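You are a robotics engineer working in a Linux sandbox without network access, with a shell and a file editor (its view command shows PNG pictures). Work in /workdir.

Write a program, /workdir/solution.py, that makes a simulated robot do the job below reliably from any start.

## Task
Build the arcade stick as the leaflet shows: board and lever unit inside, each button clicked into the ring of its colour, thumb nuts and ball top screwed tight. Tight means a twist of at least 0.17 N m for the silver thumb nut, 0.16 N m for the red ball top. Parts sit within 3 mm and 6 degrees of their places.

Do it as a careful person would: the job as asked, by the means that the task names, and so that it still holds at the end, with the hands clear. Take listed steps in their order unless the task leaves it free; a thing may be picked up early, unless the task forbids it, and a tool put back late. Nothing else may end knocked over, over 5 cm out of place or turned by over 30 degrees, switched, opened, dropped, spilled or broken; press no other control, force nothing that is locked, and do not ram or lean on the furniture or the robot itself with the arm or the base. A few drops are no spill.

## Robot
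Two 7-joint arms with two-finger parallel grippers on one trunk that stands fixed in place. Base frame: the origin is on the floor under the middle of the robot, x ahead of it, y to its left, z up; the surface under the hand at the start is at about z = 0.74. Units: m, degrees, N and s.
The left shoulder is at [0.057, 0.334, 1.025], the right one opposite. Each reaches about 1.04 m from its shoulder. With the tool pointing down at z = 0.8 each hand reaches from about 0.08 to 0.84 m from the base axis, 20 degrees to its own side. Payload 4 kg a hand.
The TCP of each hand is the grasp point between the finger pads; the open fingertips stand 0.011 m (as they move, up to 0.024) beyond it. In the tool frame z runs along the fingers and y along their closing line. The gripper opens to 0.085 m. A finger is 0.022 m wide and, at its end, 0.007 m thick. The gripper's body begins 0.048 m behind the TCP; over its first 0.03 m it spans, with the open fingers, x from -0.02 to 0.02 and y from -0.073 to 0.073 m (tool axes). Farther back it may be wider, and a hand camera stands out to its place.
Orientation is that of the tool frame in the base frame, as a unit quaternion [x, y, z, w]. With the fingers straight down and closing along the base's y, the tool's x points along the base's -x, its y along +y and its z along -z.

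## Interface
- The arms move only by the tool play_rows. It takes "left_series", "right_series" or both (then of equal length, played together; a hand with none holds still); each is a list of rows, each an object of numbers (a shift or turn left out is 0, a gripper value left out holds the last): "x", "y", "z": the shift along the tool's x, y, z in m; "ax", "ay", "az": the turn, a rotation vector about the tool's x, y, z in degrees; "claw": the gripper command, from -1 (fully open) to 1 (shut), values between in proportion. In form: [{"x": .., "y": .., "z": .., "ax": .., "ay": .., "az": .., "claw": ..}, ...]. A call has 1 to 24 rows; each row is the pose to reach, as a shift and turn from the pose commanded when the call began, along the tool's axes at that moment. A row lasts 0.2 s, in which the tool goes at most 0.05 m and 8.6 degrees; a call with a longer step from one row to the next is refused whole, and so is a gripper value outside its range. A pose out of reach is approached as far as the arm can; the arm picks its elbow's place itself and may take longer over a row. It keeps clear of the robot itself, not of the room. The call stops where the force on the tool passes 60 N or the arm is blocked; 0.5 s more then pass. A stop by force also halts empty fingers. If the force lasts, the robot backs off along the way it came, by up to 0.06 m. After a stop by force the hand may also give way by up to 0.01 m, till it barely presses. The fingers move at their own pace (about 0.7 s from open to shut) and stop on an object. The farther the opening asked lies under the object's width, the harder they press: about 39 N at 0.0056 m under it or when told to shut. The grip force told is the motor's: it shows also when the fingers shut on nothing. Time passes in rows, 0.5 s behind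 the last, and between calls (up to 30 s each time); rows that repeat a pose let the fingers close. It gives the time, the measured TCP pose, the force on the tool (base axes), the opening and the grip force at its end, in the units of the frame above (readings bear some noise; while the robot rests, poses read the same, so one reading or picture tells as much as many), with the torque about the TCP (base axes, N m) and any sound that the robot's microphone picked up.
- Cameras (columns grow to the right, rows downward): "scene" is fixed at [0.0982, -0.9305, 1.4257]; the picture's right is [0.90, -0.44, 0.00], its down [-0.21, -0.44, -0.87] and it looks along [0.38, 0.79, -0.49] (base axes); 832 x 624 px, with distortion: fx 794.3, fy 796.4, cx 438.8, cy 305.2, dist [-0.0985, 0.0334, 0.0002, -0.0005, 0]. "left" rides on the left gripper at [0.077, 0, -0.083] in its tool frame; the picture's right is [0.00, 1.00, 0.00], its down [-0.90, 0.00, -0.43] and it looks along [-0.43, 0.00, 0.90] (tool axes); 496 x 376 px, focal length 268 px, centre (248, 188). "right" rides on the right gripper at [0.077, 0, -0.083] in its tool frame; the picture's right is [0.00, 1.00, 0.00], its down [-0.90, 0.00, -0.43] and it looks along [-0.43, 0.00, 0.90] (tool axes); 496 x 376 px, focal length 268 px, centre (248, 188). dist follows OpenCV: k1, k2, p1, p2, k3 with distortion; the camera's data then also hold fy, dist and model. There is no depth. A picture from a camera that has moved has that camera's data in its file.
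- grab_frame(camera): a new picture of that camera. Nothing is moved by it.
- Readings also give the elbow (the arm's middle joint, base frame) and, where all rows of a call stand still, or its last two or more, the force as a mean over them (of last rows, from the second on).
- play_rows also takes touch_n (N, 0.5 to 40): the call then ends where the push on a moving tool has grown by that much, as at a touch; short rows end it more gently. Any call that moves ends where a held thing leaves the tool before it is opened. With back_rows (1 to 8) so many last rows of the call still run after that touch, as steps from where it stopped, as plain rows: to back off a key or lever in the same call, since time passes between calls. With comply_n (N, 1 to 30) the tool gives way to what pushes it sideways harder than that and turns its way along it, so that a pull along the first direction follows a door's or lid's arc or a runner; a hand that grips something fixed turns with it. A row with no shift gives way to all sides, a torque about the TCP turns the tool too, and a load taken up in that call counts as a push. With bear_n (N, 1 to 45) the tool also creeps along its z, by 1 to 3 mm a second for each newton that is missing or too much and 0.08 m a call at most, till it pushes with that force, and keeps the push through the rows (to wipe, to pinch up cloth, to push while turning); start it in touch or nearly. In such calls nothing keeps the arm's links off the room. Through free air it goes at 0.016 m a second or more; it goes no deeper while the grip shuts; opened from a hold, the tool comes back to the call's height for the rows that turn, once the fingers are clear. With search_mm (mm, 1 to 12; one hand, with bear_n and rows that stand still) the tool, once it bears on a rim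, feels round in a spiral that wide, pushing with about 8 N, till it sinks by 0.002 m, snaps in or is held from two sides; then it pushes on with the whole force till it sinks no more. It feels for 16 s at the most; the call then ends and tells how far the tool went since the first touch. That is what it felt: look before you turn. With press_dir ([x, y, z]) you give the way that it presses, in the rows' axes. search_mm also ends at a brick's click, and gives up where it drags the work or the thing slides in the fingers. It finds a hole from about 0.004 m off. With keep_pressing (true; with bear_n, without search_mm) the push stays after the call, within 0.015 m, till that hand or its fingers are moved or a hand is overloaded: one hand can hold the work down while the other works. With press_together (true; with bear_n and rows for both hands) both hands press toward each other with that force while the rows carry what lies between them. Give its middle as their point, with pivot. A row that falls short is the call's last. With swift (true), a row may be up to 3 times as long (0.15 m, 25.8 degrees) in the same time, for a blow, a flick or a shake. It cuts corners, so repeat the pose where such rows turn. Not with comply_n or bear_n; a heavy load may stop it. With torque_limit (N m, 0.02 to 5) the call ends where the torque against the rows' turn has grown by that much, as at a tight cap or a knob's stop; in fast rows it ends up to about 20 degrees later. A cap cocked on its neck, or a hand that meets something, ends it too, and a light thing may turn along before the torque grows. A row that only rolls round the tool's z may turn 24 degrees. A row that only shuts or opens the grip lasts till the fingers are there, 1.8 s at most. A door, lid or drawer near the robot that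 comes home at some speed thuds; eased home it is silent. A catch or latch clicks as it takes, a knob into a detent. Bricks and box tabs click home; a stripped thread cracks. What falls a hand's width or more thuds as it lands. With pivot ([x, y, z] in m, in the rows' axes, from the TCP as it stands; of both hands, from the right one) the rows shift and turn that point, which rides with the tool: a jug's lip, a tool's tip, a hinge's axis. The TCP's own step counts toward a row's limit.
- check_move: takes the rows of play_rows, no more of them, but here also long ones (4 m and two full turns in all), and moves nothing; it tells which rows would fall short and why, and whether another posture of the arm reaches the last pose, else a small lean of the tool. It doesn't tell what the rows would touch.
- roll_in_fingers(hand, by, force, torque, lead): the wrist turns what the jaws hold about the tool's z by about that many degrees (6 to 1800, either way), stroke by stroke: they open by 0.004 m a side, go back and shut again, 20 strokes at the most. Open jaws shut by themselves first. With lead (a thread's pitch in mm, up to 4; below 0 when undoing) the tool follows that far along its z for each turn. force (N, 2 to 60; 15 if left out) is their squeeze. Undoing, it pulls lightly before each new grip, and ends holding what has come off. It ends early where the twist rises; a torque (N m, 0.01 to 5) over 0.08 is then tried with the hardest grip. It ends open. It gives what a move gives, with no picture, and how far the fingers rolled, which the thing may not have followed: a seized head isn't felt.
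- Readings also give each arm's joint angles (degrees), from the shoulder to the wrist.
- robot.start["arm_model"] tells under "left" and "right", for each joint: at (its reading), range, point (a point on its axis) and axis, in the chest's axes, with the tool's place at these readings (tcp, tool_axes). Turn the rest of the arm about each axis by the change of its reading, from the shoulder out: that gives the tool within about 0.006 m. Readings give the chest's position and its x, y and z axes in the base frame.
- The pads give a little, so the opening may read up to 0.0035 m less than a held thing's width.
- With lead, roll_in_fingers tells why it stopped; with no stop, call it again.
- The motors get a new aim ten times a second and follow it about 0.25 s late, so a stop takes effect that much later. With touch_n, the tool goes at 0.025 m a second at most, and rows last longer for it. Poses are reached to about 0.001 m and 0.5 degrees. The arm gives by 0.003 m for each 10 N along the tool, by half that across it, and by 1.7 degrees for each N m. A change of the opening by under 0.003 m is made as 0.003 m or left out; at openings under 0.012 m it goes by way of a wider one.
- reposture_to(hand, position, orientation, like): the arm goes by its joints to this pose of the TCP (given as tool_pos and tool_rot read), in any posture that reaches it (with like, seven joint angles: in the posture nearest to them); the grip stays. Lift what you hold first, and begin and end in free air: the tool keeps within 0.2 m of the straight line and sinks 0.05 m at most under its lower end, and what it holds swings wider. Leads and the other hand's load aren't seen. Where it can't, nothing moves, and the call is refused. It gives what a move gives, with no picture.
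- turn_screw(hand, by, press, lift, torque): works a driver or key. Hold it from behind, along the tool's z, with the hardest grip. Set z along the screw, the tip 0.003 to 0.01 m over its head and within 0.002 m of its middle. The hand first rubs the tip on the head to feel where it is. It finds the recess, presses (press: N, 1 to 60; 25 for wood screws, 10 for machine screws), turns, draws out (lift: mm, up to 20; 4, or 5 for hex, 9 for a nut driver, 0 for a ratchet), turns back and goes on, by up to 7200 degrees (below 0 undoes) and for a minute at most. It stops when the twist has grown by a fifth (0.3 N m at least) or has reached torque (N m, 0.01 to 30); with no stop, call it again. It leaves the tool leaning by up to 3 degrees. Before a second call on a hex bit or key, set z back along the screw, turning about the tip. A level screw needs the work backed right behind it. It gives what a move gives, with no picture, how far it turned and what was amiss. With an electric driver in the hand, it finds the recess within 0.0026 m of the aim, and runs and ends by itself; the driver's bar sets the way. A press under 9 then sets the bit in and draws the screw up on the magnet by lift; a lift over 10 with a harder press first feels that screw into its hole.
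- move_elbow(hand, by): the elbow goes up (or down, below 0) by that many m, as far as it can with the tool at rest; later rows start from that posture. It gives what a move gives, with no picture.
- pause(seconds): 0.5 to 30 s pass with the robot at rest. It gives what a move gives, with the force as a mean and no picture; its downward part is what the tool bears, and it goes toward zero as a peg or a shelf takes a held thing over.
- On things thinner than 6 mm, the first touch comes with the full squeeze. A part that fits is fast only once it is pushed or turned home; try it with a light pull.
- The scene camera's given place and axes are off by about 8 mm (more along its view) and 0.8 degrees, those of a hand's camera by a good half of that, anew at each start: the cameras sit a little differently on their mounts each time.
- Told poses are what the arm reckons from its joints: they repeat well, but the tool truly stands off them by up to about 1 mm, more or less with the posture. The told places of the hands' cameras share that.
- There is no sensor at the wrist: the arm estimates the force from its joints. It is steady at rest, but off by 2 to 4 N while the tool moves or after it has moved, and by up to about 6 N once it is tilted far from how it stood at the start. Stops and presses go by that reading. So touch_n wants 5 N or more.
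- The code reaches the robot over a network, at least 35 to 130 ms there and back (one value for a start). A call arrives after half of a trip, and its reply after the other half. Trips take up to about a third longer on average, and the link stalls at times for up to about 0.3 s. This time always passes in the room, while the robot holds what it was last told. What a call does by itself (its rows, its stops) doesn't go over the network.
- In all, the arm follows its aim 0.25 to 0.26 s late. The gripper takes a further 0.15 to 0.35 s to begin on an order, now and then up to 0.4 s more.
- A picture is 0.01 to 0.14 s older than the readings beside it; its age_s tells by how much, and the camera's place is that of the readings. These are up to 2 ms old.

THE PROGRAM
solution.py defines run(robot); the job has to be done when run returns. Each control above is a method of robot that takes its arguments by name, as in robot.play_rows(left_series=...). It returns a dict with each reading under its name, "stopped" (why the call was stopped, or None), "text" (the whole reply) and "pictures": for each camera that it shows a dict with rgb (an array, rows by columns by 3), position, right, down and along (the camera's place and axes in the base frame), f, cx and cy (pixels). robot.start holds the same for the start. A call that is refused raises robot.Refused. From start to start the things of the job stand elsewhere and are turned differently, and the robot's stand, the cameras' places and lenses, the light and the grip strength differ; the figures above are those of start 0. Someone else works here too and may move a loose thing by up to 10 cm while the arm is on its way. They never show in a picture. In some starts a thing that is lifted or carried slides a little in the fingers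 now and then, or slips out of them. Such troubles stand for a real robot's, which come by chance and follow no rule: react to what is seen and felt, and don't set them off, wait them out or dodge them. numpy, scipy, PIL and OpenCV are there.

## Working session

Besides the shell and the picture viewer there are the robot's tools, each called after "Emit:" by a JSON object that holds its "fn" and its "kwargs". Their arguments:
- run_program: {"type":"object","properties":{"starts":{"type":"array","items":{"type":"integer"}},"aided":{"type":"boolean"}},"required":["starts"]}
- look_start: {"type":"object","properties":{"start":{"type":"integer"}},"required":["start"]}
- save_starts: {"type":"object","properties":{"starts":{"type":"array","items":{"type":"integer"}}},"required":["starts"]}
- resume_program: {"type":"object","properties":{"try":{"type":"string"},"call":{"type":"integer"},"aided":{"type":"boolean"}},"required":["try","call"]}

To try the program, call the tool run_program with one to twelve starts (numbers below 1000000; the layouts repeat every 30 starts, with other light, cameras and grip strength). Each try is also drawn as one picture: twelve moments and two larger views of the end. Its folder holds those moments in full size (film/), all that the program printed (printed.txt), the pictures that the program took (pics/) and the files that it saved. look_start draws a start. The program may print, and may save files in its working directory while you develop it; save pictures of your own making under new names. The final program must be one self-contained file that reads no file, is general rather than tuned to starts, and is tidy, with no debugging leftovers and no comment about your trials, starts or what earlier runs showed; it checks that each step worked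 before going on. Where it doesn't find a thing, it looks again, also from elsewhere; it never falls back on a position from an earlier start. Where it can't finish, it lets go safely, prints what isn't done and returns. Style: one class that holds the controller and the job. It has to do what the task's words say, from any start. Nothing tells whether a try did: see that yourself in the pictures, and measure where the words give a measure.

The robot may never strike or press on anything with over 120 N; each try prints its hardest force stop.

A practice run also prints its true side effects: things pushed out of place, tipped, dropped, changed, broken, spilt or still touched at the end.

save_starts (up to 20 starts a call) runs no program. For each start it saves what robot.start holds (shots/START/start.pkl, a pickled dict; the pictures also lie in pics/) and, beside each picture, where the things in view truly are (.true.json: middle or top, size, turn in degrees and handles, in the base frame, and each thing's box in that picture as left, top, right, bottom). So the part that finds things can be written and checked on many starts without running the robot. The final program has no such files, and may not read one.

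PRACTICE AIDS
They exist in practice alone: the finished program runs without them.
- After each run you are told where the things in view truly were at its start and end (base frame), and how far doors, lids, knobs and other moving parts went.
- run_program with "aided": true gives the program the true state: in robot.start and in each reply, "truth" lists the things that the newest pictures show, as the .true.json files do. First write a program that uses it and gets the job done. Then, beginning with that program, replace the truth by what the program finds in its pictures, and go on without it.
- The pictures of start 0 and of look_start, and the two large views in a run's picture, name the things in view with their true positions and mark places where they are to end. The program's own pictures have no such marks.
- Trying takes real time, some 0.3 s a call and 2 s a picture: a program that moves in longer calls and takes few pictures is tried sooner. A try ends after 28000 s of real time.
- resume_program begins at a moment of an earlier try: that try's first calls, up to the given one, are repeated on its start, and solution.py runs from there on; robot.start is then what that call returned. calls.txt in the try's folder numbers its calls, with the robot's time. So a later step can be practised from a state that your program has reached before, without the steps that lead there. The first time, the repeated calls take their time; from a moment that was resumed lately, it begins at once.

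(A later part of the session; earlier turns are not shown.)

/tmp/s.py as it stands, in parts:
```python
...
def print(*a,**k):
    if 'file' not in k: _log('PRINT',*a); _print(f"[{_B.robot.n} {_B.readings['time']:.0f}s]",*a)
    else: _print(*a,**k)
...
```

View /workdir/v/a.png

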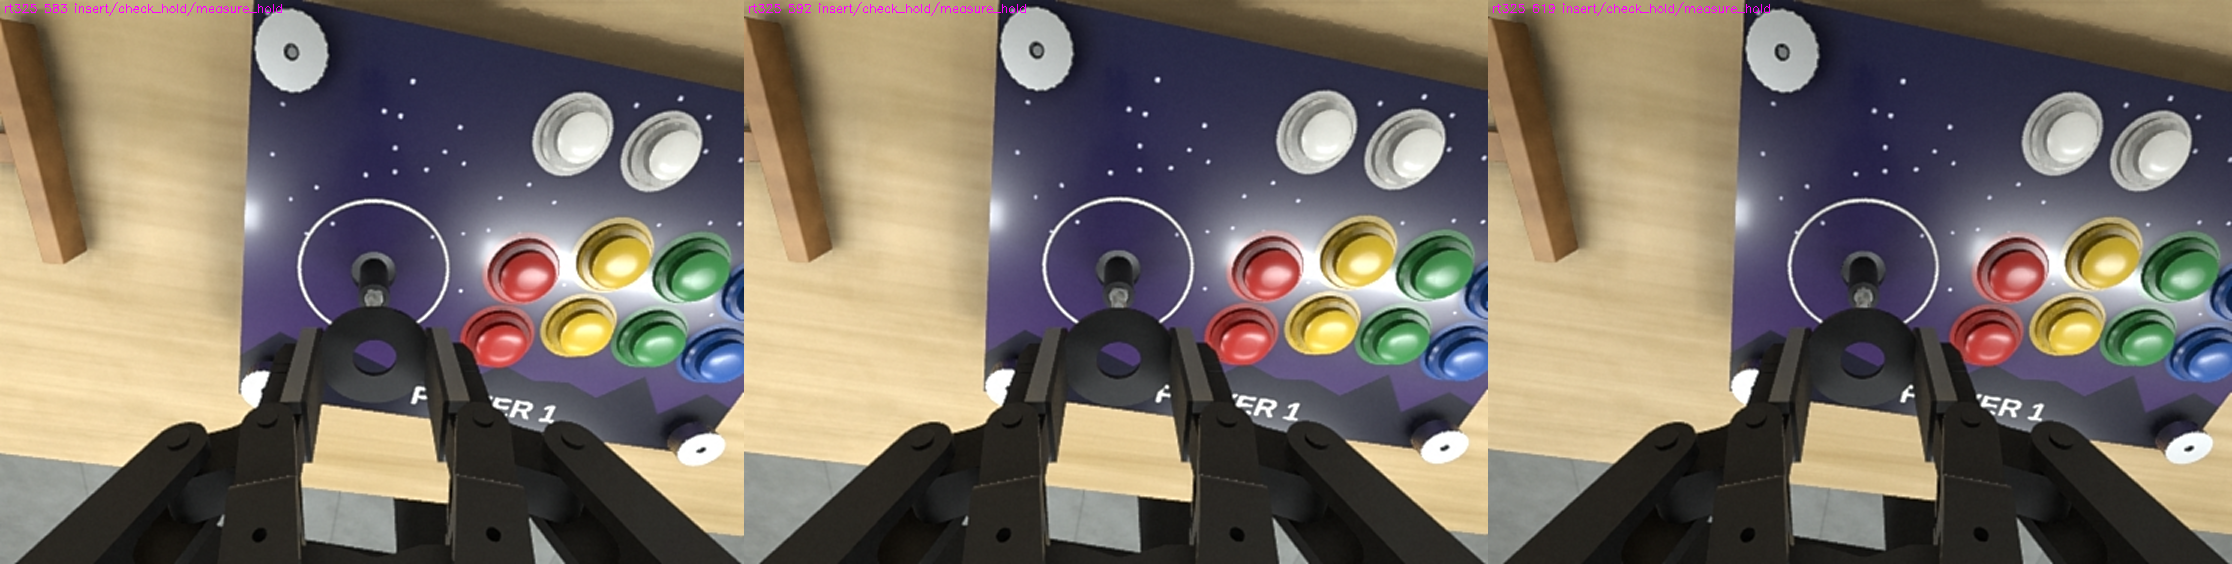

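```bash
cd /workdir && cat > dev/t64.py <<'E'
import sys,glob,re,collections,numpy as np
W=collections.defaultdict(list)
for run in sys.argv[2:]:
    for f in sorted(glob.glob(f'/workdir/runs/{run}_start*/log.txt')):
        for blk in re.split(r'STEP \d+ ',open(f).read())[1:]:
            k=blk.split()[0]; k='button' if 'button' in blk.split()[1] and k!='white' else k
            L=blk.split('\n')
            W[k]+=[float(re.search(r' w([\d.]+) ',l).group(1)) for l in L if 'close_on' in l and ' g0 ' not in l and ' g1 ' not in l]
            if k==sys.argv[1] and 'pull_clear' in blk:
                print(f[14:26],[ (re.search(r' e \[(.*?)\]',L[i-1]).group(1).split()[2],re.search(r'\[(.*?)\]',L[i-1]).group(1).split()[2]) for i,l in enumerate(L) if 'pull_clear' in l],W[k][-1],re.findall(r' l(\d+) e',blk)[-1])
for k,v in W.items(): print(k,len(v),np.percentile(v,[0,1,10,50,90,99,100]))
E
python dev/t64.py cover 042 044 045 050 053 055;  python dev/t64.py washer 042 044 045 050 053 055 | head -4; python dev/t64.py nut 042 044 045 050 053 055 | head -6
```

```text
042_start232 [('27.1', '861.5'), ('27.', '861.3'), ('27.', '861.4'), ('27.1', '861.4')] 13.6 1
042_start239 [('25.1', '860.'), ('25.4', '859.9')] 13.6 0
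044_start250 [('27.', '861.')] 13.9 0
045_start251 [('27.5', '861.9'), ('27.5', '861.7')] 13.6 0
045_start257 [('26.9', '860.6')] 14.0 10
045_start258 [('27.', '859.8'), ('26.7', '859.7')] 13.6 1
045_start259 [('27.1', '860.8')] 14.0 5
045_start265 [('27.1', '860.4'), ('26.5', '860.1')] 14.1 20
050_start300 [('28.3', '860.7'), ('3.6', '860.8'), ('3.7', '860.9'), ('3.7', '860.9'), ('3.9', '861.')] 13.7 0
050_start302 [('1.8', '859.6'), ('26.3', '859.5')] 13.7 19
050_start311 [('26.9', '861.1'), ('26.8', '861.1')] 13.7 0
053_start312 [('25.6', '858.9'), ('12.3', '845.8'), ('8.7', '842.2')] 13.7 15
053_start313 [('26.8', '861.1')] 13.6 10
053_start314 [('26.2', '859.6'), ('26.7', '860.1'), ('26.5', '859.9'), ('26.6', '860.')] 13.7 20
053_start316 [('26.6', '860.1')] 13.6 15
053_start322 [('27.3', '862.3'), ('27.', '862.')] 13.5 0
055_start325 [('26.8', '860.')] 14.1 20
055_start326 [('26.9', '860.4'), ('26.9', '860.6')] 13.7 20
055_start330 [('26.8', '861.1'), ('27.2', '861.3')] 13.9 0
055_start332 [('26.3', '858.9'), ('26.9', '859.3')] 13.6 20
board 82 [ 7.9    7.9    8.    44.8   45.19  45.219 45.3  ]
lever 80 [53.8   53.8   54.    54.    54.1   54.184 54.5  ]
panel 137 [ 8.6    8.6    8.7    8.8   24.54  33.868 34.3  ]
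nut 2561 [23.  23.  23.  23.2 24.8 25.  25.2]
white 163 [26.2   26.262 26.4   26.9   27.2   27.4   27.4  ]
button 623 [28.8 32.3 32.4 32.8 33.2 33.3 33.3]
cover 70 [13.4 13.4 13.5 13.7 14.  14.1 14.1]
washer 69 [34.9   35.036 35.2   37.2   38.    38.1   38.1  ]
ball 496 [33.2   33.4   33.6   34.    34.8   34.905 35.   ]
042_start238 [('15.4', '838.5'), ('15.2', '838.2'), ('15.7', '838.8'), ('15.3', '838.5'), ('15.6', '838.8')] 36.7 0
045_start265 [('18.', '839.7')] 37.6 0
050_start302 [('18.9', '841.'), ('18.7', '840.9')] 38.0 0
055_start325 [('15.8', '837.9'), ('15.9', '837.9'), ('15.8', '837.9'), ('15.8', '838.'), ('15.7', '838.')] 38.0 0
044_start215 [('4.8', '835.2'), ('5.6', '835.9'), ('5.5', '835.7'), ('5.3', '835.6'), ('4.5', '834.8'), ('6.', '835.5')] 25.0 0
045_start251 [('5.6', '835.1')] 24.8 1
045_start257 [('6.1', '838.')] 24.8 0
050_start300 [('7.6', '836.4'), ('1.9', '836.2'), ('7.6', '836.3'), ('7.5', '836.2'), ('7.6', '836.3')] 24.7 1
050_start301 [('6.5', '836.1'), ('6.2', '835.9')] 24.8 0
053_start316 [('4.3', '834.2')] 24.8 0
```

```bash
cd /workdir && W=190 ./lg 055_333 425 451 | grep -v FIT; python - <<'E'
import glob,re,numpy as np
E=[]
for f in sorted(glob.glob('runs/05[035]*/log.txt')):
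    for l in open(f):
        if re.search(r'(take_hold/move|ease_in/move) ',l) and 'STOP' not in l:
            e=np.array(re.search(r' e \[(.*?)\]',l).group(1).split(),float); E.append(e)
            if np.linalg.norm(e)>2.2: print(f[5:18],l[:120].strip())
print(np.percentile(np.abs(E),[50,90,99,99.9],axis=0))
E
```

```text
426 836s l insert/travel/move 3 [496.9 22.7 862.2] y-179 l0 e [1.8 -0.2 0.4] F [-0.6 0.2 1.2] Tz 0.09 w26.7 g49 J-3
427 839s l insert/travel 10 [712.2 163.1 878.6] y-148 l0 e [0.3 0.7 -0.1] F [-0.9 0.7 0.9] Tz 0.08 w26.7 g49 J-29
429 840s l ease/move 1 [713.2 163.9 852.9] y-148 l0 e [1.6 1.1 1.] F [-0.3 0.1 0.1] Tz 0.0 w26.7 g49 J-28
430 841s l ease/move 5 [712.2 163.3 836.2] y-148 l0 e [0.6 0.5 0.3] F [0.1 0.3 1.5] Tz -0.07 w26.7 g49 J-27
431 842s l ease/move 3 [712.2 162.5 828.1] y-148 l0 e [0.6 -0.3 0.2] F [-2.6 -1.3 1.6] Tz 0.01 w26.7 g49 J-27
432 844s l let_go/fing 1 [713. 163. 828.] y-148 l0 e [1.4 0.2 0.1] F [0. 0.5 0.6] Tz 0.02 w36.0 g0 J-27
433 845s l let_go/rise/move 2 [712.6 164. 868.4] y-148 l0 e [1. 1.2 0.5] F [0.3 0.7 -0.1] Tz 0.22 w36.0 g0 J-28
434 846s l click_in/travel 4 [711.5 162.3 835.7] y-148 l0 e [0.6 0.2 0.4] F [-0.5 -0.3 2.1] Tz 0.07 w0.0 g37 J-27
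435 848s l click_in 8 [712.4 162.4 831.6] y-148 l1 e [1.3 0.3 -3.8] F [-9.7 3.1 34.3] Tz -0.05 w0.0 g39 J-26
436 849s l click_in/move 1 [710.9 161.7 832.2] y-148 l1 e [0. -0.4 -23.1] F [0.1 -0.4 5.9] Tz -0.03 w0.0 g37 J-27
437 850s l click_in/travel/move 1 [709.8 162.9 840.6] y-148 l1 e [-1.1 1.2 -2.8] F [-1.4 0.4 -0.1] Tz 0.02 w0.0 g38 J-28
438 851s l click_in/travel 3 [710.7 162.6 833.8] y-148 l1 e [-0.2 0.5 -1.5] F [-0.1 1.1 0.5] Tz 0.04 w0.0 g37 J-27
439 853s l click_in 8 [710.9 162.7 830.7] y-148 l0 e [0.1 0.5 -4.2] F [-15.9 5. 45.] Tz -0.01 w0.0 g39 J-26 heard: snap
440 854s l click_in/move 1 [711. 162.7 830.9] y-148 l0 e [0.1 0.6 -24.4] F [-2.5 2.4 11.6] Tz -0.04 w0.0 g39 J-27
440 854s STEP 8 white button panel (31, 68, -15.0) real 1343
441 855s l take/travel/move 2 [710.3 161.5 871.5] y-148 l0 e [-0.7 -1.2 -8.2] F [0. -1.4 -1.4] Tz 0.05 w0.0 g37 J-29
442 857s l take/travel 9 [558.2 -36.4 871.] y-170 l0 e [-0.4 -1.2 -8.7] F [-0.4 1.4 1.3] Tz 0.03 w41.3 g0 J-22
444 860s l take/travel 6 [557.7 -36.1 808.7] y-170 l0 e [-0.5 -0.8 -6.] F [-2. 1.6 1.7] Tz 0.16 w41.3 g0 J-20
446 861s l take/move 1 [557.3 -35.4 803.2] y-170 l0 e [-1. 0. -4.5] F [-1.9 1.5 1.] Tz 0.18 w41.3 g0 J-20
447 862s l take/move 6 [557.7 -35.6 775.7] y-170 l0 e [-0.6 -0.2 -4.] F [-1.4 1.7 0.6] Tz 0.08 w41.3 g0 J-19
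448 864s l take/close_on/fing 1 [557.6 -35.6 775.7] y-170 l0 e [-0.7 -0.2 -4.] F [-1.4 1.6 0.7] Tz 0.08 w26.7 g49 J-19
450 865s l insert/travel/move 2 [557.1 -35.4 833.1] y-170 l0 e [-1.2 0. -3.8] F [-1.8 -0.4 -0.9] Tz 0.08 w26.7 g49 J-21
451 867s l insert/travel 9 [704. 123. 870.5] y-129 l0 e [-0.2 0.2 -4.4] F [-1. 0.5 -0.5] Tz -0.02 w26.7 g49 J-51
050_start300/ 333 666s l place/insert/ease_in/move 5 [578.5 379.2 836.1] y-175 l0 e [-1.2 -0.2  1.9] F [ 0.1 -1.3  4.7] Tz 0.23 w23.2
050_start300/ 412 845s l place/fetch/take_hold/move 6 [743.3  40.9 778.6] y160 l10 e [ 1.9  1.1 -0.8] F [ 0.3 -0.7  2.4] Tz 0.21 w41.4
050_start300/ 596 1091s l place/fetch/take_hold/move 1 [ 580.4 -148.4  804. ] y170 l4 e [-1.2  0.6 -3.1] F [1.2 0.5 1.8] Tz 0.19 w46.7
050_start300/ 597 1093s l place/fetch/take_hold/move 6 [ 580.2 -148.1  776. ] y170 l5 e [-1.4  0.9 -3.1] F [-0.1 -0.2  0.9] Tz 0.14 w4
050_start300/ 603 1100s l place/insert/ease_in/move 1 [609.2 143.7 844.8] y-145 l5 e [-0.8  0.3 -2.2] F [ 1.3  0.6 -1.4] Tz 0.13 w32.7
050_start300/ 624 1127s l place/insert/ease_in/move 5 [644.2 328.8 860.9] y-145 l0 e [ 0.2 -0.4  3.8] F [-2.2 -0.1  6.2] Tz 0.21 w14.1
050_start301/ 129 217s l place/insert/ease_in/move 2 [645.8 323.  836.1] y113 l0 e [0.9 0.6 6.5] F [-2.4  0.4 12.6] Tz 0.22 w23.1 g43
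050_start301/ 137 228s l place/insert/ease_in/move 2 [646.5 322.2 835.9] y113 l0 e [ 0.7 -0.2  6.2] F [-3.8  1.3 11.1] Tz 0.13 w23.1 g
050_start302/ 349 708s l place/fetch/take_hold/move 6 [712.2 -15.9 779. ] y-180 l10 e [ 2.4  1.  -0.4] F [ 1.7 -0.7  0.1] Tz 0.07 w41.
050_start302/ 671 1168s l place/insert/ease_in/move 2 [594.4 335.6 857.8] y76 l0 e [ 0.9 -0.4  5.4] F [ 0.3 -0.9  9.4] Tz 0.04 w33.6 g
050_start302/ 679 1179s l place/insert/ease_in/move 2 [594.8 335.8 857.7] y76 l0 e [ 0.5 -0.3  5.4] F [ 0.4 -0.3  9.3] Tz 0.2 w33.6 g4
050_start304/ 712 1275s l place/insert/ease_in/move 5 [588.4  39.5 861.4] y160 l0 e [-0.4  0.2  2.8] F [1.2 1.3 5.6] Tz -0.11 w14.0 g4
050_start305/ 458 892s l place/fetch/take_hold/move 1 [ 464.6 -134.6  806. ] y30 l0 e [-1.6  1.4 -1.1] F [ 0.2  1.6 -0.8] Tz 0.04 w47.
050_start306/ 541 985s l place/fetch/take_hold/move 1 [ 520.9 -131.   805.1] y-170 l0 e [-1.1  0.6 -2. ] F [ 0.5 -0.3  0.9] Tz 0.24 w4
050_start306/ 542 987s l place/fetch/take_hold/move 6 [ 520.5 -130.3  777.8] y-170 l0 e [-1.5  1.3 -1.3] F [-0.7 -0.3  0.9] Tz -0.03 w
050_start307/ 547 1019s l place/fetch/take_hold/move 1 [433.4 -67.5 808. ] y-160 l0 e [ 2.2 -1.3  0.3] F [-0.2  0.5  0.6] Tz -0.06 w42
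050_start307/ 548 1021s l place/fetch/take_hold/move 6 [434.  -66.4 779.8] y-160 l0 e [ 2.8 -0.2  0.1] F [-0.2 -0.1 -0.2] Tz 0.02 w42.
050_start307/ 740 1291s l place/fetch/bring_over/take_hold/move 6 [770.6 278.5 771.2] y-70 l34 e [ 1.1 -0.   2.2] F [2.8 0.8 3.6] Tz -
050_start307/ 766 1348s l place/fetch/bring_over/take_hold/move 6 [772.2 275.1 770.1] y-70 l32 e [ 1.2 -0.3  3.5] F [3.1 0.4 2.8] Tz -
050_start309/ 329 672s l place/fetch/take_hold/move 1 [469.6 -82.6 808.2] y111 l0 e [2.6 0.  0.5] F [-0.4  0.8  0.1] Tz 0.13 w41.1 g0
050_start309/ 330 674s l place/fetch/take_hold/move 6 [469.3 -81.9 779.8] y111 l0 e [2.3 0.7 0.1] F [-0.5  0.   0.4] Tz 0.15 w41.1 g0
050_start310/ 681 1191s l place/insert/ease_in/move 5 [642.4 290.  861.3] y-158 l0 e [ 0.1 -0.   2.4] F [-1.7 -0.4  5.2] Tz 0.14 w14.0
050_start311/ 529 1006s l place/fetch/take_hold/move 1 [506.9  84.7 804.5] y110 l0 e [-0.4  0.2 -2.6] F [ 0.  -0.5  0.4] Tz 0.17 w46.8
050_start311/ 530 1008s l place/fetch/take_hold/move 6 [506.7  84.8 776.6] y110 l0 e [-0.6  0.3 -2.5] F [0.3 0.7 0.4] Tz 0.1 w46.8 g0
050_start311/ 637 1146s l place/insert/ease_in/move 4 [603.3 360.5 861.1] y-126 l0 e [ 1.3 -0.   2.2] F [-0.5 -0.3  6.2] Tz 0.1 w13.7
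050_start311/ 653 1170s l place/insert/ease_in/move 5 [600.4 360.2 861.1] y-127 l0 e [-0.8 -0.3  2.2] F [-1.8 -0.1  4.7] Tz 0.08 w13.7
053_start313/ 573 983s l place/insert/ease_in/move 5 [597.2 271.4 861.2] y164 l10 e [ 0.3 -0.5  2.2] F [ 0.9 -0.7  2.4] Tz -0.12 w13.6
053_start314/ 373 745s l place/fetch/take_hold/move 1 [ 706.2 -151.7  806.2] y140 l20 e [ 2.5  1.5 -0.4] F [1.3 0.7 0. ] Tz 0.1 w41.4
053_start314/ 374 747s l place/fetch/take_hold/move 6 [ 705.9 -152.1  778.2] y140 l20 e [ 2.2  1.1 -0.4] F [ 2.2 -0.2  1.3] Tz 0.15 w4
053_start314/ 647 1148s l place/insert/ease_in/move 5 [587.2 220.  860.4] y157 l20 e [ 0.  -0.   2.3] F [-0.5  1.1  4.8] Tz 0.18 w13.7
053_start316/ 580 1001s l place/insert/ease_in/move 5 [606.  285.4 860.7] y172 l15 e [ 0.8 -0.   2.5] F [-0.4  0.1  6.7] Tz 0.11 w13.6
053_start316/ 588 1013s l place/insert/ease_in/move 5 [604.4 285.  860.8] y172 l15 e [ 0.1 -0.2  2.7] F [-0.4 -0.7  5.1] Tz 0.09 w13.6
053_start317/ 521 954s l place/fetch/take_hold/move 6 [ 540.6 -153.7  776.4] y30 l0 e [ 0.1  0.5 -2.7] F [ 3.2 -1.1 -0.5] Tz -0.03 w46
053_start317/ 606 1077s l place/insert/ease_in/move 5 [567.6 227.6 860.7] y173 l10 e [ 0.8 -0.6  2.2] F [2.9 1.5 2.9] Tz -0.12 w13.9 g
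053_start319/ 505 909s l place/fetch/take_hold/move 6 [ 560.2 -134.1  781.2] y30 l0 e [-1.1 -0.1  2.1] F [ 2.7 -1.1  0.8] Tz 0.1 w46.8
053_start319/ 592 1022s l place/insert/ease_in/move 5 [568.6 195.7 861.7] y-138 l5 e [-0.2 -0.2  2.4] F [ 1.6 -0.5  4.8] Tz 0.06 w14.1
053_start320/ 350 701s l place/fetch/take_hold/move 6 [ 584.2 -236.6  779.4] y150 l15 e [2.3 0.3 0.3] F [-1.8  1.3  1.1] Tz 0.06 w40.8
053_start320/ 527 935s l place/fetch/take_hold/move 6 [ 582.  -109.4  778.2] y40 l0 e [-2.2 -0.2 -0.9] F [-2.2  2.4  0.5] Tz 0.15 w47.
053_start322/ 194 349s l place/fetch/take_hold/move 6 [417.6  43.5 767.4] y80 l0 e [ 1.8 -1.4 -0.4] F [-0.8 -2.6 -0.4] Tz -0.11 w38.9
053_start322/ 575 1018s l place/insert/ease_in/move 5 [625.3 257.3 862.3] y-138 l0 e [ 0.5 -0.3  2.6] F [-1.8 -0.9  3.9] Tz -0.17 w13.
053_start322/ 583 1030s l place/insert/ease_in/move 5 [623.5 257.4 862.3] y-138 l0 e [-0.6 -0.   2.6] F [-1.3 -1.8  3.6] Tz -0.17 w13.
053_start322/ 591 1044s l place/insert/ease_in/move 5 [625.2 257.6 862.2] y-137 l0 e [-0.4  0.1  2.4] F [-1.  -0.2  3.2] Tz -0.13 w13.
055_start324/ 686 1207s l place/insert/ease_in/move 5 [578.6 190.3 860.3] y169 l20 e [0.7 0.3 2.6] F [-0.6  0.4  3.9] Tz -0.16 w14.0 g
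055_start325/ 226 440s l place/insert/ease_in/move 2 [521.8  69.8 832.3] y-95 l0 e [ 0.2 -0.7  2.7] F [-1.4  0.   5.2] Tz 0.0 w22.9 g4
055_start325/ 270 546s l place/fetch/take_hold/move 6 [ 505.8 -209.4  767.5] y-130 l0 e [ 2.6  0.1 -0.3] F [-0.5 -2.5 -0.3] Tz 0.08 w3
055_start325/ 557 991s l place/insert/ease_in/move 5 [570.3 276.7 860. ] y-166 l20 e [0.9 0.1 2.1] F [-3.8 -2.6  5.1] Tz 0.15 w14.1 g4
055_start326/ 598 1084s l place/fetch/take_hold/move 6 [ 480.5 -209.5  781.8] y30 l0 e [ 0.4 -0.5  2.7] F [-0.9  0.6  0.1] Tz 0.09 w47
055_start326/ 625 1120s l place/insert/ease_in/move 5 [589.1 232.7 860.4] y169 l20 e [ 0.6 -0.3  2.2] F [-1.6  2.4  3.3] Tz -0.16 w13.
055_start326/ 633 1133s l place/insert/ease_in/move 5 [587.3 232.7 860.7] y170 l20 e [-0.7 -0.2  2.3] F [-0.2  1.4  5.1] Tz -0.13 w13.
055_start328/ 584 1026s l place/fetch/take_hold/move 6 [ 530.2 -164.5  766.7] y30 l0 e [ 0.2  0.2 -2.3] F [ 0.3 -0.2  0.3] Tz 0.21 w49
055_start329/ 362 751s l place/fetch/take_hold/move 1 [ 559.3 -104.9  807.4] y-120 l0 e [ 2.5 -0.2 -0.3] F [-0.3  0.3 -0.1] Tz -0.01 w
055_start329/ 363 753s l place/fetch/take_hold/move 6 [ 559.4 -104.9  778.8] y-120 l0 e [ 2.6 -0.2 -0.9] F [-0.3 -0.3  0.7] Tz 0.18 w4
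055_start329/ 605 1089s l place/insert/ease_in/move 4 [592.7 225.8 862. ] y-151 l0 e [-0.3 -0.   2.4] F [-3.  -0.1  3.9] Tz 0.13 w13.7
055_start330/ 586 1051s l place/fetch/take_hold/move 6 [ 516.  -179.3  777.3] y30 l0 e [ 1.2  0.8 -1.8] F [-0.8  0.1  1.6] Tz 0.06 w47
055_start330/ 633 1111s l place/insert/ease_in/move 5 [648.3 328.9 861.3] y-145 l0 e [-0.   0.3  2.3] F [-1.1  0.9  4.4] Tz 0.05 w13.9
055_start330/ 641 1123s l place/insert/ease_in/move 5 [646.9 328.5 861.3] y-145 l0 e [-0.7  0.1  2.5] F [-0.3  1.4  6.1] Tz -0.03 w13.
055_start331/ 155 289s l place/fetch/take_hold/move 1 [419.3  12.8 795.5] y150 l0 e [ 2.1 -1.1 -0.3] F [ 1.2 -0.3 -0.5] Tz 0.06 w39.4
055_start331/ 156 291s l place/fetch/take_hold/move 6 [419.1  12.7 767.3] y150 l0 e [ 1.9 -1.2 -0.5] F [-0.8 -0.7  0.6] Tz -0.03 w39.4
055_start332/ 559 978s l place/insert/ease_in/move 5 [582.3 333.6 859.4] y-164 l20 e [0.5 0.6 2.1] F [2.7 0.2 2.9] Tz 0.06 w13.6 g44 J
055_start333/ 112 191s l place/insert/ease_in/move 1 [684.5 225.4 821.9] y171 l1 e [0.9 0.1 2.4] F [-2.  -0.4 -2.8] Tz -0.04 w54.1 g49
055_start333/ 446 861s l place/fetch/take_hold/move 1 [557.3 -35.4 803.2] y-170 l0 e [-1.   0.  -4.5] F [-1.9  1.5  1. ] Tz 0.18 w41.3
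055_start333/ 447 862s l place/fetch/take_hold/move 6 [557.7 -35.6 775.7] y-170 l0 e [-0.6 -0.2 -4. ] F [-1.4  1.7  0.6] Tz 0.08 w41.3
055_start333/ 453 868s l place/insert/ease_in/move 1 [703.8 121.7 844.3] y-129 l1 e [-0.4 -0.7 -3.6] F [-0.3 -0.3 -0.6] Tz 0.1 w26.7 g
055_start333/ 454 870s l place/insert/ease_in/move 5 [704.4 122.2 828.9] y-129 l1 e [ 0.2 -0.2 -3. ] F [-0.9 -0.6  0.4] Tz 0.13 w26.7
055_start333/ 455 871s l place/insert/ease_in/move 3 [704.3 121.9 821.2] y-129 l0 e [ 0.1 -0.5 -2.7] F [-1.7  0.2  1.6] Tz 0.08 w26.7
055_start333/ 619 1101s l place/fetch/take_hold/move 6 [ 429.8 -211.2  777.7] y100 l0 e [-1.7  1.  -1.4] F [-0.3  0.3  2. ] Tz 0.04 w4
055_start334/ 310 604s l place/insert/ease_in/move 2 [659.9  -4.5 831.3] y-110 l0 e [-0.3 -0.8  2.2] F [ 3.  -4.   1.3] Tz 0.22 w23.2
[[0.3    0.3    0.3   ]
 [0.9    0.7    0.9   ]
 [1.6    1.2    2.2   ]
 [2.5286 1.5    4.7574]]
```

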